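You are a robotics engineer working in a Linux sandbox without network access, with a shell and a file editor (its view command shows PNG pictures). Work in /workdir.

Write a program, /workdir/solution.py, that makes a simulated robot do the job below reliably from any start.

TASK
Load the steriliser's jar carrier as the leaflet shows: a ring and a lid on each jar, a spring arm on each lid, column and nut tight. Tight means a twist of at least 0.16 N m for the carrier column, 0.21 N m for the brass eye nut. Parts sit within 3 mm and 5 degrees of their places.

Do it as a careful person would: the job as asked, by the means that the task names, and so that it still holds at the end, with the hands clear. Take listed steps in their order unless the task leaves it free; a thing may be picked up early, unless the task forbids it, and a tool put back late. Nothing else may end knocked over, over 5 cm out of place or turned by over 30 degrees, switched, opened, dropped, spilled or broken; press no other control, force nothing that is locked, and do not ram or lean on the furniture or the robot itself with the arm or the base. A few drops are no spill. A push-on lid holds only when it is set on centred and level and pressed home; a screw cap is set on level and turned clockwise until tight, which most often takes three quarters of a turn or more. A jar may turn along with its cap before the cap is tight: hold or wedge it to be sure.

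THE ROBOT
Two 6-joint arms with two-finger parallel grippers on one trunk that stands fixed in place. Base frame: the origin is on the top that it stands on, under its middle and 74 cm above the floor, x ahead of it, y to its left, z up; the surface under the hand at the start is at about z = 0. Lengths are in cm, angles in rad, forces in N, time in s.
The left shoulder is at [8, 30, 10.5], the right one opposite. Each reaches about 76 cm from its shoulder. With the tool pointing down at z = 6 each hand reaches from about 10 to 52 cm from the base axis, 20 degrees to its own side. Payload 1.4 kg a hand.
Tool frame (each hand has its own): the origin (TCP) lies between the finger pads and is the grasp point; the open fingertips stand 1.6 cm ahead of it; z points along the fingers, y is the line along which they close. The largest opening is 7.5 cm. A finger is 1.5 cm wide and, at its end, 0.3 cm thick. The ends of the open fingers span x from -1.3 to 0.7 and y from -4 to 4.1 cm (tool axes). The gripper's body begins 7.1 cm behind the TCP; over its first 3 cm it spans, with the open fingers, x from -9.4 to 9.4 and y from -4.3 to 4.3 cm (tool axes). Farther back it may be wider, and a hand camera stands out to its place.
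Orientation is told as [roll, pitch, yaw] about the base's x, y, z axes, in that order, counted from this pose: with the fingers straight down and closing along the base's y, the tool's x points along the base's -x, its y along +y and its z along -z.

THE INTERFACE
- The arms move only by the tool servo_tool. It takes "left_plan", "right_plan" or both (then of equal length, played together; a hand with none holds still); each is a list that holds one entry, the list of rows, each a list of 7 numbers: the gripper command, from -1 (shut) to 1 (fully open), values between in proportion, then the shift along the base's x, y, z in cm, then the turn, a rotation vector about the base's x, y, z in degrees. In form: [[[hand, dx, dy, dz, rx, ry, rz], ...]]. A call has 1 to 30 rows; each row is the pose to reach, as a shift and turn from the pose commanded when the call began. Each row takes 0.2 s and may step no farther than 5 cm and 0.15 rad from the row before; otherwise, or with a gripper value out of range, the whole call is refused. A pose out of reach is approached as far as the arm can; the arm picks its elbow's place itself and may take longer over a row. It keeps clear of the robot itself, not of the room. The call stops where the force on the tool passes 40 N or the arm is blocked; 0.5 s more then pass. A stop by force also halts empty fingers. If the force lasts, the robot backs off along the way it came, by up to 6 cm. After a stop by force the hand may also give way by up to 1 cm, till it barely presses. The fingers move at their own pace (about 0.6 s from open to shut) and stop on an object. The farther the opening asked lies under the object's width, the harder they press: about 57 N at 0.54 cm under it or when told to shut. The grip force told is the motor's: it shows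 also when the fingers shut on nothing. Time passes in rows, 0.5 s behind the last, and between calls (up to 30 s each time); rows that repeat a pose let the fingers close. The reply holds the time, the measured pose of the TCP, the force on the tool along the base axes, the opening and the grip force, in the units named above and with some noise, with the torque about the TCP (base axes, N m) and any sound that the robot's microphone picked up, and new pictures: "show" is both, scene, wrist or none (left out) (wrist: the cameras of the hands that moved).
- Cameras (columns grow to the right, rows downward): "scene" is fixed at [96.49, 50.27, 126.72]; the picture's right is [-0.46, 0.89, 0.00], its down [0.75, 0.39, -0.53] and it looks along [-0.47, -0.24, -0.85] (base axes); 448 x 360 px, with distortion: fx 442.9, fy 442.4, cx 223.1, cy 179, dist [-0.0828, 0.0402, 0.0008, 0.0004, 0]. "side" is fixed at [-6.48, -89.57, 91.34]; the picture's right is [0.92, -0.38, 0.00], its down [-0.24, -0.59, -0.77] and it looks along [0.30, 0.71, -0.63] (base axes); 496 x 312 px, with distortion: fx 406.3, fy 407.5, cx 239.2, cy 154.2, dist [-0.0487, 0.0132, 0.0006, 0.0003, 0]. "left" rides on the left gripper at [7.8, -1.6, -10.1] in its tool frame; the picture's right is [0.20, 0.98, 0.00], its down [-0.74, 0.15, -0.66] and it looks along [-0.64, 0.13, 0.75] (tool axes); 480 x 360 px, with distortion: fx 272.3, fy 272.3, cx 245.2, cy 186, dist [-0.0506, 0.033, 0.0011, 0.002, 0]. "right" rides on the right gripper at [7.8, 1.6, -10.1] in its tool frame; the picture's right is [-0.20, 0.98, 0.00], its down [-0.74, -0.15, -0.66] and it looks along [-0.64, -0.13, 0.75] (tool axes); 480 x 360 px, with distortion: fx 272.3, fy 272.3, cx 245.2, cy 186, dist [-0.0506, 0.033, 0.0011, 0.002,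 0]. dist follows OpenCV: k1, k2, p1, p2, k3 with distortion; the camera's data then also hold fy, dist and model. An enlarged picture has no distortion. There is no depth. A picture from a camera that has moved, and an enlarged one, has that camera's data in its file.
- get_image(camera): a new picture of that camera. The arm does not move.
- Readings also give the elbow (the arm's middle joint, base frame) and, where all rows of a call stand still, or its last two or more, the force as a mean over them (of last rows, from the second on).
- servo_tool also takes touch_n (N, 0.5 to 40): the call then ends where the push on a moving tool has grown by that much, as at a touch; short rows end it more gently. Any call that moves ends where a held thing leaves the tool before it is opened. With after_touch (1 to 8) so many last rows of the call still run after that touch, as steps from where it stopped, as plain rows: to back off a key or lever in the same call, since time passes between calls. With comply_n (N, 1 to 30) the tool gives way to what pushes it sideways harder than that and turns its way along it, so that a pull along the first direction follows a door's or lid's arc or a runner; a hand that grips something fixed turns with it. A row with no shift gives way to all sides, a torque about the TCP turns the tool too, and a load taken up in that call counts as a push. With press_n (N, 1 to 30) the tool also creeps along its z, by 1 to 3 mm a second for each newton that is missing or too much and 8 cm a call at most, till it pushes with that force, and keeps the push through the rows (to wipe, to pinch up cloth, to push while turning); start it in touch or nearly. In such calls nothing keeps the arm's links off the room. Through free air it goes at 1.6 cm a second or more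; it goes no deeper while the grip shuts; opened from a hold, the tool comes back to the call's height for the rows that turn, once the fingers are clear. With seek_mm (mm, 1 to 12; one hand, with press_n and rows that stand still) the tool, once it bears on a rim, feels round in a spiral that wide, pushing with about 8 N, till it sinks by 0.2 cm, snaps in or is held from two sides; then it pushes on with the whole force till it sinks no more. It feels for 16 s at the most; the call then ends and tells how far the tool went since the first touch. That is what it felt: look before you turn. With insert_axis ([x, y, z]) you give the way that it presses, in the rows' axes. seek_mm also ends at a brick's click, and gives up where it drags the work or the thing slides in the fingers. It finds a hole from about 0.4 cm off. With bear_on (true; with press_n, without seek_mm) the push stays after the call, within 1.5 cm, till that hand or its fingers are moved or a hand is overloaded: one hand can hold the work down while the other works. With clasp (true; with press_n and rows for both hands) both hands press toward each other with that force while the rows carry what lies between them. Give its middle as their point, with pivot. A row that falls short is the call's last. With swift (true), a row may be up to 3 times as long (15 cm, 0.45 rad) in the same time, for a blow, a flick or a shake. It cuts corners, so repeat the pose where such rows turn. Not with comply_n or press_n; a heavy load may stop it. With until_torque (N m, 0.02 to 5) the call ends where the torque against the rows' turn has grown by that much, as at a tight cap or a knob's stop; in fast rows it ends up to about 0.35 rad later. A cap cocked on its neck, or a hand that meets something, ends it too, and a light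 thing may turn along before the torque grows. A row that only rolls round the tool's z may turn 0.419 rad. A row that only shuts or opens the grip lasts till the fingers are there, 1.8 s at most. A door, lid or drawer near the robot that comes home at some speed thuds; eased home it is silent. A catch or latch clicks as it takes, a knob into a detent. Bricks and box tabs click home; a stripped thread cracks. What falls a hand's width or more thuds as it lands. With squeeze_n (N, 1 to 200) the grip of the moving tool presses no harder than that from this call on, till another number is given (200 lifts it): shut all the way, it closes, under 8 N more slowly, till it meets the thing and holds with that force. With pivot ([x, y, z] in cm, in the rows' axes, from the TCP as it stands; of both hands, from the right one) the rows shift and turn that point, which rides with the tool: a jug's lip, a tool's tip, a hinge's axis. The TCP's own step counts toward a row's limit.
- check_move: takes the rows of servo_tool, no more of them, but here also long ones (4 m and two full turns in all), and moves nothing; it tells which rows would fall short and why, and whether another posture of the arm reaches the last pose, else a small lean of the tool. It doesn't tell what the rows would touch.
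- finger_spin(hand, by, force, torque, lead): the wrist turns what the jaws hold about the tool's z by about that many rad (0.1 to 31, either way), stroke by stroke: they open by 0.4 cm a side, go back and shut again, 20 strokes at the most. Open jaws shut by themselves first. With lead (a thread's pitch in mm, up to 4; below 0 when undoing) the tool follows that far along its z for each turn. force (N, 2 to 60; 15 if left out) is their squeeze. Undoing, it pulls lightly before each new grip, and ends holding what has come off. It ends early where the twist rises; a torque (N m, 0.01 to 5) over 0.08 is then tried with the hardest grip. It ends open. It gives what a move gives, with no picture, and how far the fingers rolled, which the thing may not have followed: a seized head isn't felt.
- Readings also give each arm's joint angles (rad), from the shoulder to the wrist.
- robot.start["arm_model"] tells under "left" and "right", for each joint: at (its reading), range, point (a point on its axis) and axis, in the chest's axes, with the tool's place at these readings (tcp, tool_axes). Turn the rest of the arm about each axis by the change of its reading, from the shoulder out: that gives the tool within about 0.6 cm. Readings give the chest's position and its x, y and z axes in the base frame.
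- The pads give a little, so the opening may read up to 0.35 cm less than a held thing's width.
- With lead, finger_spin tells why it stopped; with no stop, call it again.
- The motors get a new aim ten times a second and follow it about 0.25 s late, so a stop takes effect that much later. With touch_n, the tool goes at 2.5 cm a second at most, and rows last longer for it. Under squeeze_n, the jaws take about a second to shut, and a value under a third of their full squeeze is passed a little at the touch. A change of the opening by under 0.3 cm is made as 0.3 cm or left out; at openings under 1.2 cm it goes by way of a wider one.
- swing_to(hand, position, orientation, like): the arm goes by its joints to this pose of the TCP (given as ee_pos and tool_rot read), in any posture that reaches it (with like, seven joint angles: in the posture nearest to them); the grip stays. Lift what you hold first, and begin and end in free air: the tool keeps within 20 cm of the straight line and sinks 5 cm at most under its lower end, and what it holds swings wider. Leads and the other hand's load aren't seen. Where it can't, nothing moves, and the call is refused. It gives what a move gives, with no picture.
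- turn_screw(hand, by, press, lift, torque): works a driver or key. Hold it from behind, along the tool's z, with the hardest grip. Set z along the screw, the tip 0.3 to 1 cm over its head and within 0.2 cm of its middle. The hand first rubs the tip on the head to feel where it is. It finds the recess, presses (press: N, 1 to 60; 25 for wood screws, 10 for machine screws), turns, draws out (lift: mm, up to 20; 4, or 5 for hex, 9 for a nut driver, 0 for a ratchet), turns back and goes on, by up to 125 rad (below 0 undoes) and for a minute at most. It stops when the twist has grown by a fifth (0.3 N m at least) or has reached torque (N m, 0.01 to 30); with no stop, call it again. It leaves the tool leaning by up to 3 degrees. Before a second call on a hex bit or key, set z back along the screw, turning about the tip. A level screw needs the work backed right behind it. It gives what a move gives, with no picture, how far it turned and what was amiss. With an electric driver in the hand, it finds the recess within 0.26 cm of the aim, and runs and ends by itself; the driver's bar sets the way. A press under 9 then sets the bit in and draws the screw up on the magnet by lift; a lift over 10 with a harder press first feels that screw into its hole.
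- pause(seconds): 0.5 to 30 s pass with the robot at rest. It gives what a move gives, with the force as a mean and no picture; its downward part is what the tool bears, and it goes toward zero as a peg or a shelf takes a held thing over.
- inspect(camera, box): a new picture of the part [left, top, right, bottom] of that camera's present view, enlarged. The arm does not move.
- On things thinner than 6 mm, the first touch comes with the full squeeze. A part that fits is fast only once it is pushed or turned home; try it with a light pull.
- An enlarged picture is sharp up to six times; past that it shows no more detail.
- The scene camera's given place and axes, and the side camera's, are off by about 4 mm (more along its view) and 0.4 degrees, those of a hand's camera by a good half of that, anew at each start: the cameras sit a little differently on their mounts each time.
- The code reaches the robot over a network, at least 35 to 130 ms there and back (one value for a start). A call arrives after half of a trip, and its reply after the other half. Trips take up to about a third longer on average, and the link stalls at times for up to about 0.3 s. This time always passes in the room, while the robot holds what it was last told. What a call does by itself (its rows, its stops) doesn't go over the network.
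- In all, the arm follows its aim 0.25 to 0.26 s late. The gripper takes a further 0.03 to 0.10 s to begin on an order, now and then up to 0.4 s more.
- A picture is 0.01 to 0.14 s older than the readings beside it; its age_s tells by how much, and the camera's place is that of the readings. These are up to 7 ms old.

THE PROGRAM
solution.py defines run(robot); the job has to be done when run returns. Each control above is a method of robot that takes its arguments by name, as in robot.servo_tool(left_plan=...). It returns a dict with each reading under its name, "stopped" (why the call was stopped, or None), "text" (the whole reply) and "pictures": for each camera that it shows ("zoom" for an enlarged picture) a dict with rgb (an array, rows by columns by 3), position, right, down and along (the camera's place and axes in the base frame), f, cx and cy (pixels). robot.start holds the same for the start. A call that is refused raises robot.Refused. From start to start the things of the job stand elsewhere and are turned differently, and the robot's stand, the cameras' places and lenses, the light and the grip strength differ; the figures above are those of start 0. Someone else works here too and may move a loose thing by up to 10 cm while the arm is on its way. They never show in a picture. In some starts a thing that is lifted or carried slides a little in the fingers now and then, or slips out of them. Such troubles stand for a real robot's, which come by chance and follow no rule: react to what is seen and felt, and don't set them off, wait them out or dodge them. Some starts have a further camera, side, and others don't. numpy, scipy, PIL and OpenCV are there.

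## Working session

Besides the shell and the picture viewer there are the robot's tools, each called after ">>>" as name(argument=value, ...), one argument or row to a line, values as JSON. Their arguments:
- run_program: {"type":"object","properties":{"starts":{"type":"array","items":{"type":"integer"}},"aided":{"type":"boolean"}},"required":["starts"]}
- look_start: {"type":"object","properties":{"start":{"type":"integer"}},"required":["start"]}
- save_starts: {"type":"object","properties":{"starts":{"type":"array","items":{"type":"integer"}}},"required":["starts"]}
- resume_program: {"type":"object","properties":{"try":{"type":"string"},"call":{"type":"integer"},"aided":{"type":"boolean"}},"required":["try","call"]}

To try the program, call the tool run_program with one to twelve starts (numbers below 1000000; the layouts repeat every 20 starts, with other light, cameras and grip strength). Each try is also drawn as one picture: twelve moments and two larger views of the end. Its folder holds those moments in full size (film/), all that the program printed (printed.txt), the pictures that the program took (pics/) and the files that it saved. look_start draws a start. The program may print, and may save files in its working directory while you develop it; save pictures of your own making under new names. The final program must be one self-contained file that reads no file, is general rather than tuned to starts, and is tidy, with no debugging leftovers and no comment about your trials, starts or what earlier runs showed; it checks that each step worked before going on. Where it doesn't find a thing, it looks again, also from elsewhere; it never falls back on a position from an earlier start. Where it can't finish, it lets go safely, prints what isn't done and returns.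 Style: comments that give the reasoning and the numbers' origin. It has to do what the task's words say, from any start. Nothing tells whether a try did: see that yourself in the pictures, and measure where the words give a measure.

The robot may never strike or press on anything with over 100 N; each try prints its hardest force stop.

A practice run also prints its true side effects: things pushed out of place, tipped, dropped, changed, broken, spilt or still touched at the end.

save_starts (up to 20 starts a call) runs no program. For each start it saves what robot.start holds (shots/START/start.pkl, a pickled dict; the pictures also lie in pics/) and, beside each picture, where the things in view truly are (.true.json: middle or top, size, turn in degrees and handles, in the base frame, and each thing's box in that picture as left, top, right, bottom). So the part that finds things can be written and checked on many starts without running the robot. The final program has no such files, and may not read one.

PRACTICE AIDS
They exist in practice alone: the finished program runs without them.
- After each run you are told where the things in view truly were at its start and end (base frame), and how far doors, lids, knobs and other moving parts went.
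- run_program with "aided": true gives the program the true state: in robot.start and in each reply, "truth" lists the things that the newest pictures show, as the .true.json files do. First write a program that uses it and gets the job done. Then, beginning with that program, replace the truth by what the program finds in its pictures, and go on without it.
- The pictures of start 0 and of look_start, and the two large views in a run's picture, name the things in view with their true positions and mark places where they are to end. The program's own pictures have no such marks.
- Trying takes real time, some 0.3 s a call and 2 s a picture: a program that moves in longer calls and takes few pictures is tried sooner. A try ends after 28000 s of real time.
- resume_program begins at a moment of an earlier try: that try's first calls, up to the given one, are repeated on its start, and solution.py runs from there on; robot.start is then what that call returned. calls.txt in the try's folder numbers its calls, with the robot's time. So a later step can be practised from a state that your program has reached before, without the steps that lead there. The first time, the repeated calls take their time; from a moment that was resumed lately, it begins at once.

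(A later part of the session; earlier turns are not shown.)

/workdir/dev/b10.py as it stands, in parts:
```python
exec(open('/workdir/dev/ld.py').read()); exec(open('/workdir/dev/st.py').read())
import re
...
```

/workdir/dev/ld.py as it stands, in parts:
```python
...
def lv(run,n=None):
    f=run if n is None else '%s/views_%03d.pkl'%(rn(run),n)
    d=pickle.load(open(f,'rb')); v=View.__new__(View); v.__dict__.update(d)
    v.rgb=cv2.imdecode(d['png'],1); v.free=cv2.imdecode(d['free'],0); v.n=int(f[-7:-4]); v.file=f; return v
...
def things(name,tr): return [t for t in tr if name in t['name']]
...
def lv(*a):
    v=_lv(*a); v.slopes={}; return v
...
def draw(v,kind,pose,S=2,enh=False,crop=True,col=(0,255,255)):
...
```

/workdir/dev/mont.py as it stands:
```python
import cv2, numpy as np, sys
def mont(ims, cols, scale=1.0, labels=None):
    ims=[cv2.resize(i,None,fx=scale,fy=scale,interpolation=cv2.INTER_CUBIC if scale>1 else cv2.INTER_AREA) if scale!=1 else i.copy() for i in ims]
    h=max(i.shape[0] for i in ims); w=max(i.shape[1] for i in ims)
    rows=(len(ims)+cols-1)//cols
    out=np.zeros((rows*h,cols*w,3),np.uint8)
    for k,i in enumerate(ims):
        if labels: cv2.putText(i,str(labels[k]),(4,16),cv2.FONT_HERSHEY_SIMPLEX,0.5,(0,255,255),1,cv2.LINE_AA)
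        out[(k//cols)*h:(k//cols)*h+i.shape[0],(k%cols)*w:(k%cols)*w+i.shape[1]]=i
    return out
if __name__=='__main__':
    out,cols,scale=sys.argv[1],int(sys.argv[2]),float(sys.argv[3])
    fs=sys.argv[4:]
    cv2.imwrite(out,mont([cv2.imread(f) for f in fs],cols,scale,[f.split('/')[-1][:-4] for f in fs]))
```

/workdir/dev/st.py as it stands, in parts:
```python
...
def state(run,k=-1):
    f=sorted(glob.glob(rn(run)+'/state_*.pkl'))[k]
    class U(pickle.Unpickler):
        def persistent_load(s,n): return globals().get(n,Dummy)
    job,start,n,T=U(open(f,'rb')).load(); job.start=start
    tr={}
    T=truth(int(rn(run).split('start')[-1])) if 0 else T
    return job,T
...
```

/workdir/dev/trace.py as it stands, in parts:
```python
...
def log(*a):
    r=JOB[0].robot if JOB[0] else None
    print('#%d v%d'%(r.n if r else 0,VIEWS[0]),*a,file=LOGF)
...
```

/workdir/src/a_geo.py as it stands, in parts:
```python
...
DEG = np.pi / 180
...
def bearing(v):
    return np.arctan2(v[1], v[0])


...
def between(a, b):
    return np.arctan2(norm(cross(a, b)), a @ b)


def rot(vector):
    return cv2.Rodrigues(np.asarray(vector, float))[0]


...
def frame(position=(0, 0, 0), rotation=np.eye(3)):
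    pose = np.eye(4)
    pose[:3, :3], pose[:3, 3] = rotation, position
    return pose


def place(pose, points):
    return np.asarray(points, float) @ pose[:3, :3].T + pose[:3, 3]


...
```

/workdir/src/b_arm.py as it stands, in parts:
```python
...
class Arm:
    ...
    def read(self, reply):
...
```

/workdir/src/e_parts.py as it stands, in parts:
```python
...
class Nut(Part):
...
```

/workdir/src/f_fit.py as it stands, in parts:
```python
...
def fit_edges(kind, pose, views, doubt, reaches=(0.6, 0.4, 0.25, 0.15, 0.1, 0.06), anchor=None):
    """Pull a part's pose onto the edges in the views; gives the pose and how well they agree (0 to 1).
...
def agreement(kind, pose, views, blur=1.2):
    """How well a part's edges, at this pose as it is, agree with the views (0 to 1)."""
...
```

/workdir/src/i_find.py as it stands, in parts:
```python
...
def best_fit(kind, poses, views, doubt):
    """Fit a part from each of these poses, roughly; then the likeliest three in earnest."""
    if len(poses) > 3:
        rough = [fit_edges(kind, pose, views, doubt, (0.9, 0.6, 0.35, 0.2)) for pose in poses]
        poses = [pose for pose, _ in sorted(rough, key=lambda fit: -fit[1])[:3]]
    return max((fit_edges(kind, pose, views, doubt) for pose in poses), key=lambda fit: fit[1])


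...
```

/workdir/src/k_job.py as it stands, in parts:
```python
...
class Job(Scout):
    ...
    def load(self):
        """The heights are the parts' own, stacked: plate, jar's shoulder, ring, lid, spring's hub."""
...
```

```bash
cd /workdir; cat dev/hook.py dev/trace.py dev/mk.sh dev/lg.sh dev/vw.py dev/sub.py dev/ld.py dev/st.py dev/res.py dev/x1.py; ls runs | tail -30
```

```text
# ======================= dev only
import pickle, time, os, re
np.set_printoptions(precision=2, suppress=True, linewidth=220)
VIEWS=[0]; TRUTH=[None]; TAG=['']
_look=Arm.look
class _R:
    def __init__(s,robot): s.__dict__['r']=robot; s.__dict__['n']=0
    def __getattr__(s,k):
        f=getattr(s.r,k)
        if k in('start','Refused'): return f
        def g(**kw):
            r=f(**kw); s.__dict__['n']+=1
            if r.get('truth') is not None: TRUTH[0]=r['truth']
            if r.get('stopped'): log('   [%s stopped: %s]'%(k,r['stopped']))
            if k=='servo_tool' and re.search('short|reach|itself|clear|ound|thud|crack|click',r['text']): log('   [call %d text: %s]'%(s.n,' '.join(l for l in r['text'].split('\n') if not re.match('(left_|right_|clock|chest|truth)',l))[:400]))
            return r
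        return g
def _look2(self,*a,**k):
    v=_look(self,*a,**k); VIEWS[0]+=1
    d={k:x for k,x in v.__dict__.items() if k in('focal','centre','pose','size','q','on_tool','tool','grey')}
    d.update(png=cv2.imencode('.png',v.rgb)[1],free=cv2.imencode('.png',v.free)[1],side=self.side,width=self.width,truth=TRUTH[0],tag=TAG[0],call=getattr(self.robot,'n',0),errors=self.errors,tool=self.pose,mount=self.mount,told=self.told)
    pickle.dump(d,open('views_%03d.pkl'%VIEWS[0],'wb')); v.n=VIEWS[0]
    return v
Arm.look=_look2
def things(name,r=None): return [t for t in (r or TRUTH[0]) if name in t['name']]
def show(a,tag=''):
    T=a.pose; print(tag,'#%d'%a.robot.n,'t',a.reply.get('clock'),'tip',T[:3,3],'z',T[:3,2],'F',a.force,'T',a.torque,'w',a.width,'gf',a.reply[a.side+'_finger_force'])
def snap(robot,name,P,w=14,cam='scene'):
    v=View(robot.start['pictures'][cam]); u=v.pixels(np.array(P,float)); s=w*v.focal[0]/norm(v.pose[:3,3]-P)
    s=max(s,v.size[0]/6); sz=np.array([s,s*v.size[1]/v.size[0]]); c=np.clip(u-sz/2,0,v.size-sz)
    r=robot.inspect(camera=cam,box=[int(x) for x in (*c,*(c+sz))]); cv2.imwrite(name+'.png',r['pictures']['zoom']['rgb'][:,:,::-1]); return r
def jgo(a,q,**k):
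    n=int(np.abs(q-a.q).max()/0.1)+1
    return a.follow([a.q+(q-a.q)*(i+1)/n for i in range(n)],**k)

KNAMES={'base':Plate,'cherry':Jar,'jar ring':Ring,'jar lid':Lid,'spring':Spring,'column':Column,'nut':Nut}
def true_frame(job,T):
    """base frame -> calibrated frame, through the plate"""
    b=things('base',T)[0]; P=frame([*b['centre'][:2],0],rot(Z*b['yaw']*DEG))
    return same_way(job.plate.pose,P)@inverse(P)

def save(job,tag=''):
    arms=(job.left,job.right); r=job.robot; keep=[(a.robot,a.reply) for a in arms]
    job.robot=None
    for a in arms: a.robot=None; a.reply={k:v for k,v in a.reply.items() if k!='pictures'}
    import io
    class P(pickle.Pickler):
        def persistent_id(s,o): return o.__name__ if isinstance(o,type) and globals().get(o.__name__) is o and o.__module__==Job.__module__ else None
    f=open('state_%04d.pkl'%r.n,'wb'); P(f).dump((job,r.start,r.n,TRUTH[0])); f.close()
    job.robot=r
    for a,(x,y) in zip(arms,keep): a.robot,a.reply=x,y
def load(robot,path):
    class U(pickle.Unpickler):
        def persistent_load(s,n): return globals()[n]
    job,start,n,TRUTH[0]=U(open(path,'rb')).load()
    robot.__dict__['start']=start; robot.__dict__['n']=n; job.robot=job.left.robot=job.right.robot=robot
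    return job

LOGF=open('log.txt','a',buffering=1); JOB=[None]
def log(*a):
    r=JOB[0].robot if JOB[0] else None
    print('#%d v%d'%(r.n if r else 0,VIEWS[0]),*a,file=LOGF)
def traced(cls,name,before=None,after=None):
    f=getattr(cls,name)
    def g(s,*a,**k):
        x=before(s,*a,**k) if before else None
        try: r=f(s,*a,**k)
        except Failed as e:
            if not getattr(e,'logged',0): log('!!',name,type(e).__name__,e); e.logged=1
            raise
        if after: after(s,x,r,*a,**k)
        return r
    setattr(cls,name,g)
def near_truth(job,part):
    if not TRUTH[0] or not hasattr(job,'W'): return ''
    c=[t for t in TRUTH[0] if [k for n,k in KNAMES.items() if n in t['name']][0] is type(part)]
    if not c: return ''
    t=min(c,key=lambda t:norm(place(job.W,np.array(t['centre']))-part.middle))
    return 'err %s true tilt %s'%(part.middle-place(job.W,np.array(t['centre'])),t.get('tilt'))
SC=[0]; _fe=fit_edges
def tilt(p): return between(p.axis,Z)/DEG
def obs_after(s,x,r,arm,part,*a):
    sc=agreement(type(part),part.pose,[LAST[0]])
    log('   see',part.name,'held' if part is arm.held else '',r,'%.2f'%sc,'moved',part.middle-x[0],'%.1fdeg'%(between(part.axis,x[1])/DEG),'tilt %.1f'%tilt(part),near_truth(s,part))
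LAST=[None]; _l3=Arm.look
def _look3(s,*a,**k): LAST[0]=_l3(s,*a,**k); return LAST[0]
Arm.look=_look3
traced(Scout,'observe',lambda s,arm,part,*a:(part.middle,part.axis),obs_after)
traced(Scout,'observe_seat',None,lambda s,x,r,a,seat:seat.under and log('   under',seat.shift,'%.2f'%agreement(type(seat.under),shifted(seat.under.pose,seat.shift),[LAST[0]]),near_truth(s,type(seat.under)(shifted(seat.under.pose,seat.shift))) if type(seat.under) is not Stud else ''))
GOAL=[None]
def open_after(s,x,r,width,*a,**k):
    if width==0: log('    shut w',s.width,'gf',s.reply[s.side+'_finger_force'],'miss',s.tip-GOAL[0][:3,3] if GOAL[0] is not None else '','F',x,s.force,'dt %.1f'%(s.reply['clock']-T0[0]))
T0=[0]
def open_before(s,*a,**k): T0[0]=s.reply['clock']; return s.force
traced(Arm,'open_to',open_before,open_after)
traced(Job,'nudge',lambda s,seat,p:log(' NUDGE',seat.off(p),p.axis))
traced(Scout,'observe_plate',lambda s,a:s.plate.pose,lambda s,x,r,a:log('   plate',r,s.plate.pose[:3,3]-x[:3,3],'%.1fdeg'%(rotvec(s.plate.pose@inverse(x))[2]/DEG),'%.2f'%agreement(Plate,s.plate.pose,[LAST[0]])))
traced(Scout,'confirm',lambda s,p,v:p.middle,lambda s,x,r,p,v:log('  confirm',p.name,r,'%.2f'%agreement(type(p),p.pose,[LAST[0]]),p.middle,'moved %.1f'%norm(p.middle-x),'tilt %.1f'%tilt(p),near_truth(s,p)))
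traced(Scout,'calibrate_arm',None,lambda s,x,r,a,*k:log('calibrated',a.side,r is not None and r[:3,3]))
traced(Scout,'search',lambda s,p:log('SEARCH',p.name,p.middle))
traced(Scout,'survey',lambda s:log('SURVEY'))
traced(Job,'take',lambda s,a,p,g:log(' take',a.side,p.name,p.middle,'lean %.0f'%(between(-g[:3,2],Z)/DEG),'tool z',(p.pose@g)[:3,2]),lambda s,x,r,a,p,g:log('  took',a.held is not None,'w',a.width,a.held and a.hold[:3,3]-inverse(g)[:3,3]))
traced(Job,'set_down',lambda s,a,g:log(' set down',a.held.name))
traced(Job,'line_up',None,lambda s,x,r,a,seat:r or log('  line_up FAILED'))
for n in('lower','hook'): traced(Job,n,lambda s,a,seat:log(' put',seat.kind.name),lambda s,x,r,a,seat:log('  lowered',r,place(a.pose,a.hold[:3,3])-seat.pose[:3,3],a.force))
_holds=Seat.holds
HL=[0]
def holds(s,p): HL[0]=(s.off(p),rotvec(p.pose@inverse(s.home(p.pose)))/DEG); return _holds(s,p)
Seat.holds=holds
def chk(s,x,r,seat,p): log(' check',p.name,seat.part is p,'off',*HL[0])
traced(Job,'check',None,chk)
TZ=[]
_rd=Job.run_down
def rd(arm,tools):
    TZ.clear(); r=_rd(arm,tools); log('  stroke',len(tools),r,np.array(TZ),[(t['yaw'],t['centre'][2]) for t in TRUTH[0] or [] if re.search('base|column|nut|spring',t['name'])]); return r
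Job.run_down=staticmethod(rd)
traced(Job,'tighten',lambda *a:TZ.clear(),lambda s,x,r,a,p:log('  tighten',r,np.array(TZ),a.force,[(t['yaw'],t['centre'][2]) for t in TRUTH[0] or [] if re.search('base|column|nut|spring',t['name'])]))
traced(Arm,'line',None,lambda s,x,r,*a,**k:TZ.append(s.torque[2]))
def edge_after(s,x,r,goal,point=np.zeros(3),*a,**k):
    GOAL[0]=goal; log('      edge',((place(s.pose,point)-place(goal,point))*10).round(1),'z %.2f'%place(s.pose,point)[2],s.force)
traced(Arm,'edge_to',None,edge_after)
_fill=Job.fill
def fill(s,seat):
    s.step=getattr(s,'step',0)+1; s.filled=getattr(s,'filled',[])
    if s.step<=len(s.filled): return s.filled[s.step-1]
    if s.step>LAST_STEP[0]: raise Failed('dev stop')
    save(s); log('FILL',s.step,seat.kind.name,'t=%s'%s.left.reply.get('clock')); r=_fill(s,seat); s.filled.append(r); return r
Job.fill=fill; LAST_STEP=[99]
def make(robot):
    job=JOB[0]=_Job(robot); job.robot=robot; return job
_Job=Job
def cal_after(s,x,r):
    if TRUTH[0] and things('base'): s.W=true_frame(s,TRUTH[0])
traced(Scout,'calibrate_arms',None,cal_after)
_run=run; _init=Scout.__init__
def init(s,robot): _init(s,robot); s.robot=robot; JOB[0]=s
Scout.__init__=init
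def final(robot):
    r=robot.get_image(camera='scene')
    if JOB[0].plate is not None: snap(robot,'end',JOB[0].plate.middle+4*Z,26)
def run(robot):
    robot=_R(robot); TRUTH[0]=robot.start.get('truth'); _run(robot); final(robot)
def resume(robot,path):
    job=JOB[0]=load(robot,path); job.step=0; return job
#!/bin/bash
# usage: mk.sh [extra files]  : src/*.py + hook + extras
cd /workdir; cat src/*.py dev/hook.py "$@" > solution.py; python3 -c "import ast;ast.parse(open('solution.py').read())"
# lg.sh run from-pattern n [edge]
f=$(ls -d /workdir/runs/$1*|tail -1)/log.txt
if [ -n "$4" ]; then cat $f; else grep -v "      edge" $f; fi | sed -n "/$2/,\$p" | head -${3:-40} | sed 's/left hand out of reach, approached as far as the arm can//; s/[a-z]* joints allow a turn about the tool.s z of: [^]]*]//; s/  */ /g; s/\[ /[/g; s/ \]/]/g; s/true tilt/tt/; s/\([^0-9]\)0\.\([0-9]\)/\1.\2/g' | cut -c1-170
exec(open('/workdir/dev/ld.py').read())
# vw.py cols scale run:n,n,n ...
ims=[];L=[]
for a in sys.argv[3:]:
    run,ns=a.split(':')
    for n in ns.split(','): ims.append(bgr(lv(run,int(n)))); L.append(run[-2:]+':'+n)
cv2.imwrite('/workdir/v/a.png',mont(ims,int(sys.argv[1]),float(sys.argv[2]),L))
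def sub(f,a,b,n=1):
    f='/workdir/src/'+[x for x in __import__('os').listdir('/workdir/src') if x.startswith(f)][0]
    s=open(f).read(); assert s.count(a)>=1,(f,a); open(f,'w').write(s.replace(a,b) if n==0 else s.replace(a,b,n))
def between(f,a,b,new):
    f='/workdir/src/'+[x for x in __import__('os').listdir('/workdir/src') if x.startswith(f)][0]
    s=open(f).read(); i=s.index(a); j=s.index(b,i) if b else len(s); open(f,'w').write(s[:i]+new+s[j:])
import glob,pickle,os,sys
sys.path.insert(0,'/workdir/dev')
for _f in sorted(glob.glob('/workdir/src/*.py')): exec(compile(open(_f).read(),_f,'exec'))
np.set_printoptions(precision=2, suppress=True, linewidth=220)
from mont import mont
def lv(run,n=None):
    f=run if n is None else '%s/views_%03d.pkl'%(rn(run),n)
    d=pickle.load(open(f,'rb')); v=View.__new__(View); v.__dict__.update(d)
    v.rgb=cv2.imdecode(d['png'],1); v.free=cv2.imdecode(d['free'],0); v.n=int(f[-7:-4]); v.file=f; return v
def rn(run):
    return run if '/' in run else sorted(glob.glob('/workdir/runs/%s*'%run))[-1]
def lvs(run): return [lv(f) for f in sorted(glob.glob(rn(run)+'/views_*.pkl'))]
class Fake:
    def __init__(s,i): s.start=pickle.load(open('/workdir/shots/%d/start.pkl'%(i%20),'rb'))
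def bgr(v,mask=True):
    im=v.rgb[:,:,::-1].copy()
    if mask: cv2.drawContours(im,cv2.findContours(v.free,cv2.RETR_LIST,cv2.CHAIN_APPROX_NONE)[0],-1,(255,0,255),1)
    return im
def things(name,tr): return [t for t in tr if name in t['name']]
_lv=lv
def lv(*a):
    v=_lv(*a); v.slopes={}; return v
KNAMES={'base':Plate,'cherry':Jar,'jar ring':Ring,'jar lid':Lid,'spring':Spring,'column':Column,'nut':Nut}
def kind_of(name): return [k for n,k in KNAMES.items() if n in name][0]
def draw(v,kind,pose,S=2,enh=False,crop=True,col=(0,255,255)):
    im=bgr(v,0)
    if enh:
        f=im.astype(np.float32); b=cv2.GaussianBlur(f,(0,0),15); im=np.clip(128+(cv2.GaussianBlur(f,(0,0),.7)-b)*3+(b-128)*.6,0,255).astype(np.uint8)
    u=v.pixels(place(pose,kind(pose).hull)); c=(u.min(0)+u.max(0))/2; w=(u.max(0)-u.min(0)).max()*1.15
    N=int(240*S); s=N/w; M=np.array([[s,0,N/2-s*c[0]],[0,s,N/2-s*c[1]]])
    im=cv2.warpAffine(im,M,(N,N),flags=cv2.INTER_CUBIC)
    sh=np.r_[kind.outline,kind.details]
    for p in showing(sh,pose,v)[2]: cv2.circle(im,tuple((16*(M@np.r_[p,1])).round().astype(int)),int(10*S),col,-1,cv2.LINE_AA,4)
    return im
def groups(run):
    W=pickle.load(open(rn(run)+'/W.pkl','rb')); vs=[v for v in lvs(run) if v.tag not in('cal','survey')]; out=[]
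    for t in W['T']:
        c=place(W['W'],np.array(t['centre'])); g=[v for v in vs if v.tag==t['name']]
        g=[v for v in g if min((x for x in W['T'] if x['name']==t['name']),key=lambda x:norm(v.pixels(place(W['W'],np.array(x['centre'])))-v.size/2)) is t]
        if g: out.append((kind_of(t['name']),t,c,g))
    return out
class Dummy: pass
def state(run,k=-1):
    f=sorted(glob.glob(rn(run)+'/state_*.pkl'))[k]
    class U(pickle.Unpickler):
        def persistent_load(s,n): return globals().get(n,Dummy)
    job,start,n,T=U(open(f,'rb')).load(); job.start=start
    tr={}
    T=truth(int(rn(run).split('start')[-1])) if 0 else T
    return job,T
def true_frame(job,T):
    b=things('base',T)[0]; P=frame([*b['centre'][:2],0],rot(Z*b['yaw']*DEG))
    return same_way(job.plate.pose,P)@inverse(P)

def run(robot):
    import glob
    now=robot.start; robot=_R(robot)
    c=[]
    for f in RES:
        class U(pickle.Unpickler):
            def persistent_load(s,n): return globals().get(n)
        j=U(open(f,'rb')).load()[0]; c.append((abs(j.left.reply['clock']-now['clock'])+norm(np.array(j.left.reply['left_ee_pos'])-now['left_ee_pos']),f))
    log(sorted(c)[0]); job=resume(robot,min(c)[1])
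    for p in job.loaded:
        if isinstance(p,Jar):
            cup=min(place(job.plate.pose,Plate.cups),key=lambda c:norm(c-p.pose[:3,3])); p.pose=along(p.pose,Z,cup)
    job.calibrate_arms=job.survey0=lambda:None
    try: job.load(); print('loaded')
    except Failed as e: print('not done',e)
    for a in job.arms: job.park(a)
    final(robot)
def yaws(): return [(t['name'][:14],t['yaw'],t['centre']) for t in TRUTH[0] or [] if re.search('base|column',t['name'])]
def run(robot):
    now=robot.start; robot=_R(robot); job=resume(robot,'/workdir/runs/032_start28/state_0408.pkl')
    arm=job.left; arm.read(now); arm.forget_aim(); arm.grip=2*(2.85+1.6)/OPENING-1
    job.observe_plate(arm)
    seat=Seat(job.plate,Column,PLATE_TOP*Z,1.2); seat.part=part=job.loaded[0]
    tools=job.stroke(arm,seat)
    arm.line(tools[2],step=0.7); arm.settle(tools[2],within=0.08)
    arm.open_to(0,3,squeeze_n=50)
    log('w',arm.width,yaws()); t0=arm.pose
    ang=lambda:rotvec(arm.pose@inverse(t0))[2]/DEG
    push=15
    arm.follow([arm.q]*3,free=False,push=(0,push)); log('pushed',arm.force,arm.torque,ang())
    for tq in (0.1,0.15,0.2,0.25,0.3,0.4,0.5,0.7,1.0):
        start=arm.pose; mid=flat(arm.tip)
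        path=arm.straight([turned(start,rot(-Z*20*DEG),mid)],0.25)
        arm.follow(path,free=False,push=(push,push),until_torque=tq)
        log('tq',tq,'ang %.1f'%ang(),'w',arm.width,arm.force,arm.torque,yaws())
        log(' '.join(l for l in arm.reply['text'].split('\n') if not re.match('(left_|right_|chest|truth)',l))[:400])
        r=robot.pause(seconds=0.5); arm.read(r); log('   pause',arm.force,arm.torque,'ang %.1f'%ang())
        arm.follow([arm.q]*2,free=False,push=(push,push)); log('   relaxed',arm.force,arm.torque,'ang %.1f'%ang(),yaws())
    final(robot)
035_start39
035_start40
035_start42
035_start43
035_start44
036_start42
037_start41
037_start45
037_start46
037_start47
037_start49
037_start50
037_start51
037_start60
037_start62
037_start63
038_start46
039_start47
040_start66
040_start67
040_start68
040_start70
040_start72
040_start73
040_start74
040_start75
040_start76
040_start77
040_start82
040_start83
```

```bash
cd /workdir; cp -r src bak/src6; cat > dev/t1.py <<'E'
exec(open('/workdir/dev/ld.py').read())
import json
for i in range(20):
    fs=sorted(glob.glob('/workdir/shots/%d/pics/*scene.true.json'%i))
    T=json.load(open(fs[0]))
    T=T if isinstance(T,list) else T.get('things',T)
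    print(i,[ (t['name'][:12],t['centre'],t.get('tilt'),t.get('yaw')) for t in T if 'nut' in t['name'] or 'column' in t['name']])
print([t for t in T if 'nut' in t['name']])
E
python3 dev/t1.py; for s in 66 68 70; do echo == $s; bash dev/lg.sh 040_start$s "FILL 15" 45; done
```

```text
0 [('carrier colu', [17.7, 32.4, 1.4], 90, 100.0), ('brass eye nu', [36.6, -21.4, 2.2], 90, 161.0)]
1 [('carrier colu', [19.7, 41.8, 1.4], 90, 169.0), ('brass eye nu', [45.0, -18.6, 2.2], 90, 40.0)]
2 [('carrier colu', [24.4, 38.0, 2.3], 81, 86.0), ('brass eye nu', [61.3, -7.9, 1.4], 90, -106.0)]
3 [('carrier colu', [14.0, 41.3, 1.4], 90, 154.0), ('brass eye nu', [27.4, -7.5, 2.2], 90, -172.0)]
4 [('carrier colu', [14.6, 56.9, 1.5], 100, -139.0), ('brass eye nu', [40.6, -13.0, 2.2], 90, 52.0)]
5 [('carrier colu', [12.8, 49.5, 1.4], 90, 91.0), ('brass eye nu', [38.2, -3.6, 2.2], 90, 24.0)]
6 [('carrier colu', [21.2, 31.8, 1.4], 90, 126.0), ('brass eye nu', [45.2, -33.2, 1.4], 90, -99.0)]
7 [('carrier colu', [21.6, 43.9, 1.9], 95, 120.0), ('brass eye nu', [45.6, -20.8, 1.4], 90, -150.0)]
8 [('carrier colu', [18.5, 53.8, 1.4], 90, -135.0), ('brass eye nu', [42.6, -11.9, 2.2], 90, 155.0)]
9 [('carrier colu', [25.2, 40.7, 2.0], 90, 109.0), ('brass eye nu', [45.3, -33.6, 1.4], 90, 98.0)]
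10 [('carrier colu', [8.2, 47.5, 1.4], 90, 177.0), ('brass eye nu', [41.8, -18.0, 2.2], 90, 99.0)]
11 [('carrier colu', [26.5, 32.2, 2.2], 90, 110.0), ('brass eye nu', [50.5, -27.9, 1.4], 90, -4.0)]
12 [('carrier colu', [23.2, 32.5, 2.1], 83, 74.0), ('brass eye nu', [47.3, -30.2, 2.2], 90, -46.0)]
13 [('carrier colu', [18.7, 40.1, 1.4], 90, -135.0), ('brass eye nu', [34.7, -26.2, 2.2], 90, -53.0)]
14 [('carrier colu', [7.1, 47.6, 1.3], 92, 163.0), ('brass eye nu', [23.0, 14.8, 1.4], 90, -5.0)]
15 [('carrier colu', [19.2, 34.0, 1.4], 90, -126.0), ('brass eye nu', [47.5, -22.1, 2.2], 90, 54.0)]
16 [('carrier colu', [15.9, 52.9, 1.4], 90, -40.0), ('brass eye nu', [54.9, -17.9, 1.1], 113, -130.0)]
17 [('carrier colu', [9.1, 48.2, 1.4], 90, 129.0), ('brass eye nu', [33.1, 11.9, 1.4], 90, 94.0)]
18 [('carrier colu', [15.3, 41.7, 1.4], 90, 150.0), ('brass eye nu', [43.8, -20.8, 1.4], 90, -154.0)]
19 [('carrier colu', [13.4, 47.5, 1.3], 92, -168.0), ('brass eye nu', [43.1, -18.4, 2.2], 90, 175.0)]
[{'name': 'brass eye nut', 'centre': [43.1, -18.4, 2.2], 'size': [2.9, 2.8, 4.4], 'yaw': 175.0, 'tilt': 90, 'foot_top_z': [0.8, 3.6], 'box': [69, 273, 88, 285]}]
== 66
#761 v197 FILL 15 eye nut t=1356.2
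#761 v197 take right eye nut [45.74 -33.33 1.28] lean 50 tool z [.7 .06 -.72]
#765 v198 see eye nut True .29 moved [-.05 -.08 .08] 1.8deg tilt 91.9 err [.2 -.17 -.04] tt 90
#768 v199 see eye nut True .33 moved [-.01 -.02 .02] .3deg tilt 92.2 err [.19 -.19 -.02] tt 90
#772 v199 shut w 2.7 gf 31.5 miss [.04 -.05 .17] F [-2.3 -.3 .4] [-1.4 1.3 .1] dt 2.0
#774 v200 see eye nut held True .34 moved [0. .05 -.04] 1.7deg tilt 91.1 err [.31 -.1 .02] tt 90
#774 v200 took True w 2.7 [.19 .09 .11]
#774 v200 set down eye nut
#777 v201 see eye nut held True .32 moved [-0. -.1 .71] 2.2deg tilt 10.6 err [-.29 -.24 .53] tt 12
#781 v201 !! set_down Failed something lies where the eye nut was to be set down
#781 v201 set down eye nut
#781 v201 !! set_down Failed there is no place to set the eye nut down
#781 v201 set down eye nut
#781 v201 !! set_down Failed there is no place to set the eye nut down
#781 v201 set down eye nut
#781 v201 !! set_down Failed there is no place to set the eye nut down
#781 v201 set down eye nut
#781 v201 !! set_down Failed there is no place to set the eye nut down
#781 v201 set down eye nut
#781 v201 !! set_down Failed there is no place to set the eye nut down
#781 v201 set down eye nut
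#781 v201 !! set_down Failed there is no place to set the eye nut down
== 68
#785 v213 FILL 15 eye nut t=1456.1
#785 v213 take left eye nut [40.82 -12.72 2.22] lean 45 tool z [-.19 -.72 -.67]
#789 v214 see eye nut True .24 moved [.26 -.26 .31] 12.2deg tilt 83.9 err [-.05 -.22 .33] tt 90
#789 v214 took False w 4.54 None
#789 v214 take left eye nut [41.07 -12.98 2.53] lean 40 tool z [-.27 -.64 -.72]
#792 v215 see eye nut True .25 moved [.13 -.76 -.11] 9.2deg tilt 78.3 err [.08 -.97 .22] tt 90
#792 v215 took False w 4.54 None
#792 v215 take left eye nut [41.2 -13.74 2.42] lean 55 tool z [-.05 -.43 -.9]
#796 v216 see eye nut True .56 moved [-.24 .66 .65] 7.6deg tilt 75.5 err [-.16 -.31 .88] tt 90
#798 v217 see eye nut True .45 moved [-.05 -.07 -.02] 1.0deg tilt 75.3 err [-.21 -.38 .86] tt 90
#804 v217 shut w 2.72 gf 28.1 miss [.02 .03 .29] F [1.2 -1.4 .1] [4.8 -2.9 -.2] dt 2.0
#806 v218 see eye nut held True .51 moved [.44 .04 -.77] 26.7deg tilt 52.3 err [0. -.35 .13] tt 90
#806 v218 took True w 2.72 [-1.29 -.41 1.52]
#806 v218 set down eye nut
#809 v219 see eye nut held True .43 moved [.04 .04 .06] .7deg tilt 12.8 err [-.08 .07 -.07] tt 54
#816 v220 see eye nut False .04 moved [0. 0. 0.] .0deg tilt .0 err [-1. 2.3 1.1] tt 117
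#816 v220 !! set_down Lost the eye nut is not where it was
#816 v220 SEARCH eye nut [44. 29.5 2.2]
#830 v226 confirm eye nut True .23 [45.01 28.15 2.45] moved .1 tilt 4.4 err [.01 .95 1.35] tt 117
#830 v226 take left eye nut [45.01 28.15 2.45] lean 10 tool z [-.01 .25 -.97]
#833 v227 see eye nut True .22 moved [.17 -.18 .35] 8.4deg tilt 8.8 err [.18 .77 1.7] tt 117
#835 v228 see eye nut True .22 moved [-.12 -.04 -.22] 13.8deg tilt 18.3 err [.06 .74 1.48] tt 117
#839 v228 shut w 2.72 gf 28.2 miss [.05 .1 -.05] F [-3.1 1.2 -1.5] [1.3 .2 1.7] dt 2.1
#841 v229 see eye nut held True .24 moved [-.21 .1 -1.63] 6.2deg tilt 15.1 err [-.24 .81 -.07] tt 117
#841 v229 took True w 2.72 [.97 .09 1.33]
#841 v229 put eye nut
#845 v230 plate True [-.02 -.06 .06] -.0deg .72
#846 v231 under [-.02 .01 -.01] .46 
#847 v232 see eye nut held True .27 moved [-.23 .35 .25] 7.9deg tilt 7.9 err [.3 .01 .01] tt 105
#850 v233 plate False [0. 0. 0.] .0deg .29
#851 v234 under [-.05 -.07 -.02] .43 
#852 v235 see eye nut held True .27 moved [-.01 -0. .03] .7deg tilt .8 err [.3 .07 -.01] tt 112
#859 v235 lowered True [-.7 .2 .5] [-.8 .4 .5]
#863 v236 plate False [0. 0. 0.] .0deg .26
#864 v237 see eye nut False .02 moved [0. 0. 0.] .0deg tilt .0 err [19.27 -4.95 10.61] tt 90
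#864 v237 !! check Lost the eye nut is not where it was
#864 v237 SEARCH eye nut [28.67 21.98 12.01]
#878 v243 confirm eye nut True .23 [10.03 24.75 1.22] moved .9 tilt 85.8 err [.63 -2.18 -.18] tt 90
== 70
#753 v198 FILL 15 eye nut t=1385.4
#753 v198 take right eye nut [41.9 -18.41 2.55] lean 105 tool z [.18 .04 -.98]
#757 v199 see eye nut True .41 moved [.12 .09 -.14] 6.0deg tilt 91.4 err [-.27 -.49 .21] tt 90
#759 v200 see eye nut True .44 moved [-.02 .04 -.09] 2.9deg tilt 91.4 err [-.3 -.45 .12] tt 90
#765 v200 shut w 2.72 gf 26.0 miss [.05 .01 -.15] F [-1.9 .3 .6] [-1.1 -.4 .9] dt 2.0
#767 v201 see eye nut held True .36 moved [-.03 .02 -.02] .1deg tilt 92.5 err [-.3 -.37 .29] tt 91
#767 v201 took True w 2.72 [.04 .03 -.13]
#767 v201 set down eye nut
#767 v201 !! set_down Failed there is no place to set the eye nut down
#767 v201 set down eye nut
#767 v201 !! set_down Failed there is no place to set the eye nut down
#767 v201 set down eye nut
#767 v201 !! set_down Failed there is no place to set the eye nut down
#767 v201 set down eye nut
#767 v201 !! set_down Failed there is no place to set the eye nut down
#767 v201 set down eye nut
#767 v201 !! set_down Failed there is no place to set the eye nut down
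#767 v201 set down eye nut
#767 v201 !! set_down Failed there is no place to set the eye nut down
#767 v201 set down eye nut
#767 v201 !! set_down Failed there is no place to set the eye nut down
```

```bash
cd /workdir; python3 dev/vw.py 4 0.8 040_start68:213,214,215,216,217,218,219,220,226,227,228,229 040_start66:198,199,200,201
```

```text
(no output)
```

View /workdir/v/a.png

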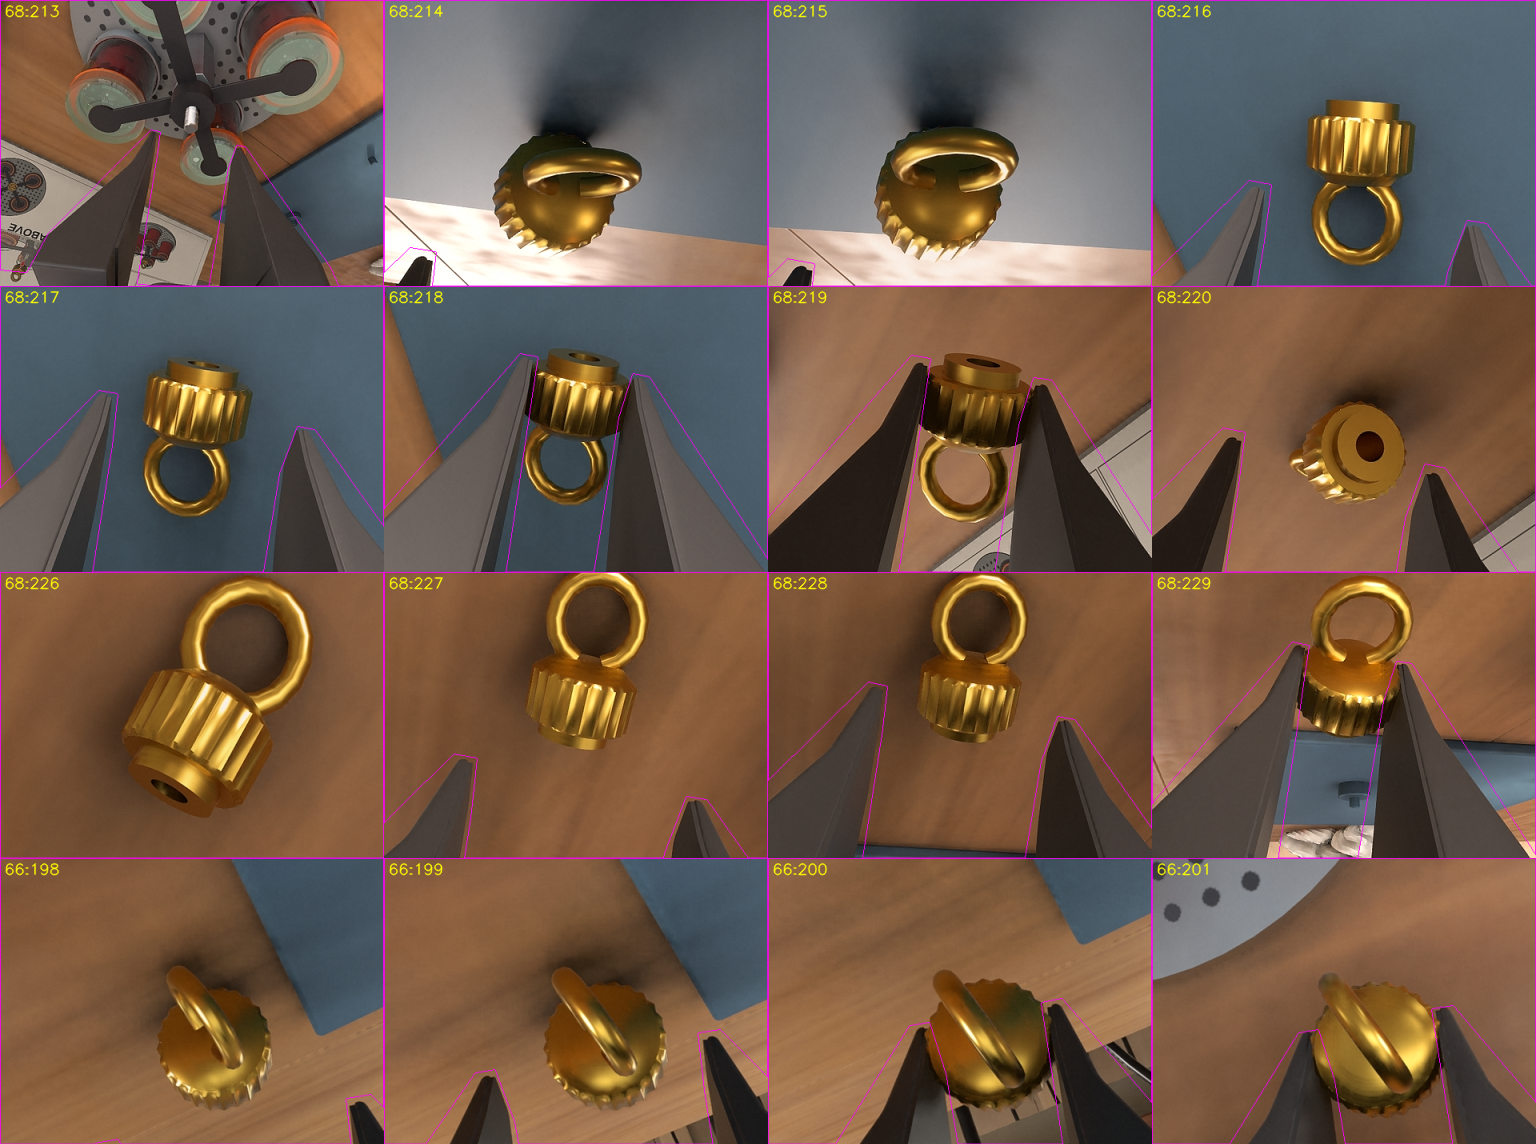

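```bash
cd /workdir; cat > dev/ds.py <<'E'
# data set of close views: (run, n, held, W)
exec(open('/workdir/dev/ld.py').read()); exec(open('/workdir/dev/st.py').read())
import re
def dataset(word,name,runs=('034','035','036','037','040','041','042','043')):
    out=[]
    for d in sorted(sum([glob.glob('/workdir/runs/%s*'%r) for r in runs],[])):
        if not glob.glob(d+'/state_*.pkl') or not os.path.exists(d+'/log.txt'): continue
        job,_=state(d,0)
        if not hasattr(job,'W'): continue
        for l in open(d+'/log.txt'):
            m=re.match(r'#\d+ v(\d+) +(see|confirm) '+word+' (held)?',l)
            if m and os.path.exists('%s/views_%03d.pkl'%(d,int(m[1]))):
                v=lv(d,int(m[1])); t=things(name,v.truth or [])
                if t:
                    v.c=[place(job.W,np.array(x['centre'])) for x in t]; v.t=t; v.W=job.W; v.held=bool(m[3]); v.name=d[-11:].replace('_start',':')+':'+m[1]; v.line=l; v.confirm=m[2]=='confirm'
                    out.append(v)
    return out
E
cat > dev/t2.py <<'E'
exec(open('/workdir/dev/ds.py').read())
D=dataset('eye nut','nut'); print(len(D))
for v in D[::4]:
    t=v.t[0]; c=v.c[0]
    best=[]
    tilt=t.get('tilt',0)
    for az in range(0,360,30) if tilt>20 else [0]:
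        for sp in (0,45,90,135):
            R=rot(Z*az*DEG)@rot(Y*tilt*DEG)@rot(Z*sp*DEG)
            best.append(frame(c-R@(Z*2.2),R))
    p,s=best_fit(Nut,best,[v],[.2]*3+[.1,.1,.4])
    n=Nut(p); print(v.name,v.held,'%.2f'%s,n.middle-c,'tilt %.0f/%.0f'%(between(n.axis,Z)/DEG,tilt),'az %.0f x %.0f yaw %s'%(bearing(n.axis)/DEG,bearing(p[:3,0])/DEG,t['yaw']))
E
time python3 dev/t2.py
```

```text
306
034:32:57 False 0.45 [ 0.13 -0.21  0.04] tilt 87/90 az -135 x -45 yaw -46.0
034:36:57 False 0.46 [-0.01 -0.15  0.  ] tilt 113/113 az -32 x 53 yaw -130.0
035:38:196 False 0.29 [0.17 0.03 0.34] tilt 92/90 az 120 x -149 yaw -154.0
035:38:205 False 0.43 [ 0.08 -0.01  0.01] tilt 1/0 az 74 x 2 yaw 178.0
035:38:214 False 0.34 [ 0.12 -0.01  0.03] tilt 1/0 az 19 x -29 yaw 147.0
035:39:207 True 0.23 [-0.24 -0.09  0.22] tilt 91/91 az 115 x -157 yaw 176.0
035:39:211 False 0.54 [0.16 0.06 0.07] tilt 3/0 az 107 x -37 yaw 140.0
035:39:220 False 0.48 [-0.04 -0.02  0.  ] tilt 0/0 az -143 x 43 yaw -140.0
035:44:57 False 0.55 [-0.38 -0.05 -0.02] tilt 90/90 az -39 x 51 yaw 52.0
035:44:245 True 0.47 [-0.2  -0.28 -0.17] tilt 14/15 az -17 x 51 yaw 46.0
035:44:249 True 0.40 [0.02 0.01 0.12] tilt 2/1 az 37 x 43 yaw 45.0
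037:41:196 False 0.44 [-0.26  0.01  0.05] tilt 90/90 az -50 x 40 yaw 40.0
037:41:200 True 0.51 [-0.08 -0.06 -0.04] tilt 17/24 az -129 x -21 yaw 137.0
037:41:204 True 0.50 [-0.14  0.01  0.08] tilt 2/1 az 84 x -41 yaw 136.0
037:45:200 False 0.56 [ 0.12 -0.53 -0.03] tilt 88/90 az -66 x 25 yaw 24.0
037:45:204 False 0.58 [-0.08 -0.17  0.06] tilt 4/0 az 141 x 52 yaw 50.0
037:45:210 True 0.48 [-0.04  0.01  0.  ] tilt 0/1 az -100 x 120 yaw 124.0
037:49:57 False 0.44 [ 0.33 -0.12  0.18] tilt 88/90 az -174 x -80 yaw 98.0
037:49:220 True 0.29 [ 0.09 -0.08  0.01] tilt 12/10 az 6 x 101 yaw -59.0
037:49:224 True 0.44 [-0.03 -0.13  0.1 ] tilt 2/0 az -38 x 118 yaw -60.0
037:51:57 False 0.45 [ 0.48 -0.02  0.16] tilt 88/90 az -95 x -4 yaw -4.0
037:51:201 True 0.43 [0.   0.   0.01] tilt 10/6 az -16 x 130 yaw 124.0
037:51:205 True 0.43 [ 0.1 -0.2  0.1] tilt 1/1 az -55 x 122 yaw 123.0
037:60:209 False 0.38 [-0.09 -0.07  0.2 ] tilt 91/90 az 68 x 158 yaw 161.0
037:60:213 True 0.28 [ 0.27  0.08 -0.02] tilt 9/13 az 20 x 43 yaw 32.0
037:60:217 True 0.45 [ 0.18 -0.    0.01] tilt 1/1 az 131 x 25 yaw 31.0
037:62:214 False 0.27 [ 0.04 -0.02  0.07] tilt 87/90 az 149 x -121 yaw -106.0
037:62:218 True 0.26 [-0.01 -0.21  0.24] tilt 86/89 az 177 x -90 yaw -109.0
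037:62:222 False 0.47 [-0.03 -0.11  0.04] tilt 2/0 az 155 x 101 yaw 102.0
037:62:231 False 0.42 [-0.08 -0.14  0.  ] tilt 1/0 az -82 x 132 yaw 133.0
037:63:237 True 0.39 [ 0.09 -0.05 -0.06] tilt 90/89 az 91 x -179 yaw -174.0
037:63:241 False 0.55 [-0.01 -0.08  0.12] tilt 2/0 az 96 x -41 yaw 136.0
037:63:250 False 0.41 [-0.04 -0.09  0.01] tilt 1/0 az 70 x 48 yaw -135.0
040:66:200 True 0.35 [ 0.01 -0.02  0.1 ] tilt 94/90 az 174 x -80 yaw -101.0
040:67:193 False 0.27 [-0.19 -0.12  0.05] tilt 93/90 az 118 x -152 yaw -150.0
040:67:197 False 0.38 [-0.07 -0.04  0.09] tilt 1/0 az -134 x 73 yaw 71.0
040:67:204 False 0.41 [-0.01  0.07 -0.  ] tilt 2/0 az 97 x 103 yaw -79.0
040:68:216 False 0.55 [-0.02 -0.19  0.14] tilt 91/90 az 65 x 155 yaw 155.0
040:68:220 False 0.32 [ 0.05 -0.02  0.03] tilt 114/117 az -90 x -3 yaw 2.0
040:68:229 True 0.44 [-0.07 -0.04  0.11] tilt 116/117 az -88 x 5 yaw 2.0
040:68:243 False 0.43 [-0.02 -0.16 -0.  ] tilt 91/90 az 110 x -158 yaw 19.0
040:70:201 True 0.34 [-0.03 -0.43  0.05] tilt 90/91 az 5 x 95 yaw 99.0
040:72:200 True 0.27 [ 0.13 -0.14  0.01] tilt 96/90 az -123 x -33 yaw -37.0
040:72:204 False 0.40 [ 0.07 -0.01  0.05] tilt 1/0 az -87 x 88 yaw 89.0
040:73:57 False 0.48 [-0.02 -0.12  0.07] tilt 91/90 az -143 x -53 yaw -53.0
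040:74:204 True 0.33 [-0.04 -0.06 -0.04] tilt 90/89 az -88 x 2 yaw -2.0
040:74:208 False 0.48 [-0.02 -0.07  0.17] tilt 2/0 az 118 x 50 yaw -133.0
040:74:218 True 0.52 [ 0.01 -0.03 -0.08] tilt 3/5 az 2 x 88 yaw -98.0
040:75:211 False 0.50 [0.11 0.06 0.17] tilt 90/90 az -38 x 52 yaw 54.0
040:75:215 False 0.42 [0.03 0.05 0.13] tilt 90/90 az 72 x 162 yaw 162.0
040:75:219 True 0.23 [ 0.13  0.1  -0.03] tilt 6/10 az -63 x 125 yaw -62.0
040:75:223 True 0.45 [0.08 0.03 0.14] tilt 3/2 az -61 x 122 yaw -60.0
040:75:235 True 0.47 [0.12 0.05 0.04] tilt 3/4 az 30 x 30 yaw -154.0
040:75:247 True 0.46 [-0.   -0.02 -0.01] tilt 2/4 az 9 x 29 yaw -154.0
040:75:255 True 0.46 [-0.07  0.03  0.07] tilt 5/6 az -33 x -26 yaw 152.0
040:75:259 False 0.43 [-0.03 -0.   -0.01] tilt 1/0 az -134 x 33 yaw -149.0
040:76:57 False 0.53 [-0.06 -0.02 -0.04] tilt 115/113 az -34 x 45 yaw -130.0
040:76:227 True 0.22 [-0.01 -0.02  0.07] tilt 78/87 az 86 x 172 yaw -3.0
040:76:231 True 0.24 [ 0.01 -0.06  0.14] tilt 89/90 az 89 x 178 yaw 8.0
040:76:235 False 0.41 [ 0.25 -0.06 -0.02] tilt 1/0 az 52 x 23 yaw -154.0
040:76:245 True 0.43 [ 0.13 -0.11 -0.02] tilt 1/0 az 48 x -14 yaw 170.0
040:76:257 True 0.42 [ 0.09 -0.05 -0.05] tilt 2/1 az -1 x 167 yaw 171.0
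040:76:267 True 0.40 [ 0.13 -0.09 -0.01] tilt 2/1 az 52 x 14 yaw -164.0
040:76:271 False 0.49 [0.08 0.02 0.07] tilt 1/0 az -135 x 85 yaw 90.0
040:76:281 True 0.41 [ 0.03 -0.06 -0.01] tilt 2/2 az -63 x 89 yaw 95.0
040:76:293 True 0.44 [ 0.08  0.02 -0.01] tilt 2/2 az -37 x 87 yaw 95.0
040:76:303 True 0.44 [0.16 0.19 0.22] tilt 2/2 az -93 x -3 yaw -180.0
040:76:307 True 0.43 [-0.22  0.32  0.35] tilt 0/3 az 131 x -5 yaw -180.0
040:77:225 False 0.37 [-0.01 -0.11  0.02] tilt 90/90 az -178 x -88 yaw 94.0
040:77:229 False 0.40 [-0.07 -0.1   0.03] tilt 0/0 az 73 x 109 yaw -68.0
040:77:237 True 0.47 [-0.03 -0.07  0.  ] tilt 1/2 az -40 x 103 yaw -75.0
040:82:52 False 0.39 [ 0.15 -0.08  0.16] tilt 90/90 az 163 x -107 yaw -106.0
040:83:197 False 0.27 [-0.13 -0.02 -0.06] tilt 89/90 az 112 x -158 yaw -164.0
040:83:206 False 0.52 [-0.19 -0.09  0.09] tilt 90/90 az 105 x -165 yaw -164.0
040:83:210 False 0.46 [ 0.02 -0.15 -0.04] tilt 92/90 az -139 x -49 yaw -49.0
040:83:214 False 0.53 [0.07 0.02 0.01] tilt 2/0 az 122 x 2 yaw 16.0
040:83:220 True 0.53 [ 0.02 -0.08  0.03] tilt 1/3 az 7 x -65 yaw 123.0
real	0m13.873s
user	0m13.124s
sys	0m0.794s
```

```bash
cd /workdir; cat > dev/t3.py <<'E'
exec(open('/workdir/dev/ds.py').read())
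D=dataset('eye nut','nut')
G={}
for v in D:
    t=v.t[0]; c=v.c[0]; tilt=t.get('tilt',0); best=[]
    for az in range(0,360,20) if tilt>6 else [0]:
        for sp in (0,45,90,135):
            R=rot(Z*az*DEG)@rot(Y*tilt*DEG)@rot(Z*sp*DEG)
            best.append(frame(c-R@(Z*2.2),R))
    fits=[fit_edges(Nut,p,[v],[.15]*3+[.08,.08,.4]) for p in sorted(best,key=lambda p:-agreement(Nut,p,[v],3.0))[:16]]
    p,s=max(fits,key=lambda f:f[1]-0.005*abs(between(f[0][:3,2],Z)/DEG-tilt))
    G[v.name]=(p,s)
pickle.dump(G,open('/workdir/dev/nutG.pkl','wb'))
ims=[];L=[]
for v in D[3::15]:
    ims.append(draw(v,Nut,G[v.name][0],1.3)); L.append(v.name[4:]+' %.2f'%G[v.name][1])
cv2.imwrite('/workdir/v/a.png',mont(ims[:20],5,1,L[:20]))
E
time python3 dev/t3.py
```

```text
Still running in the background as job /tmp/bash_jobs.1000/8ad780d24b7d (pid 9808).
```

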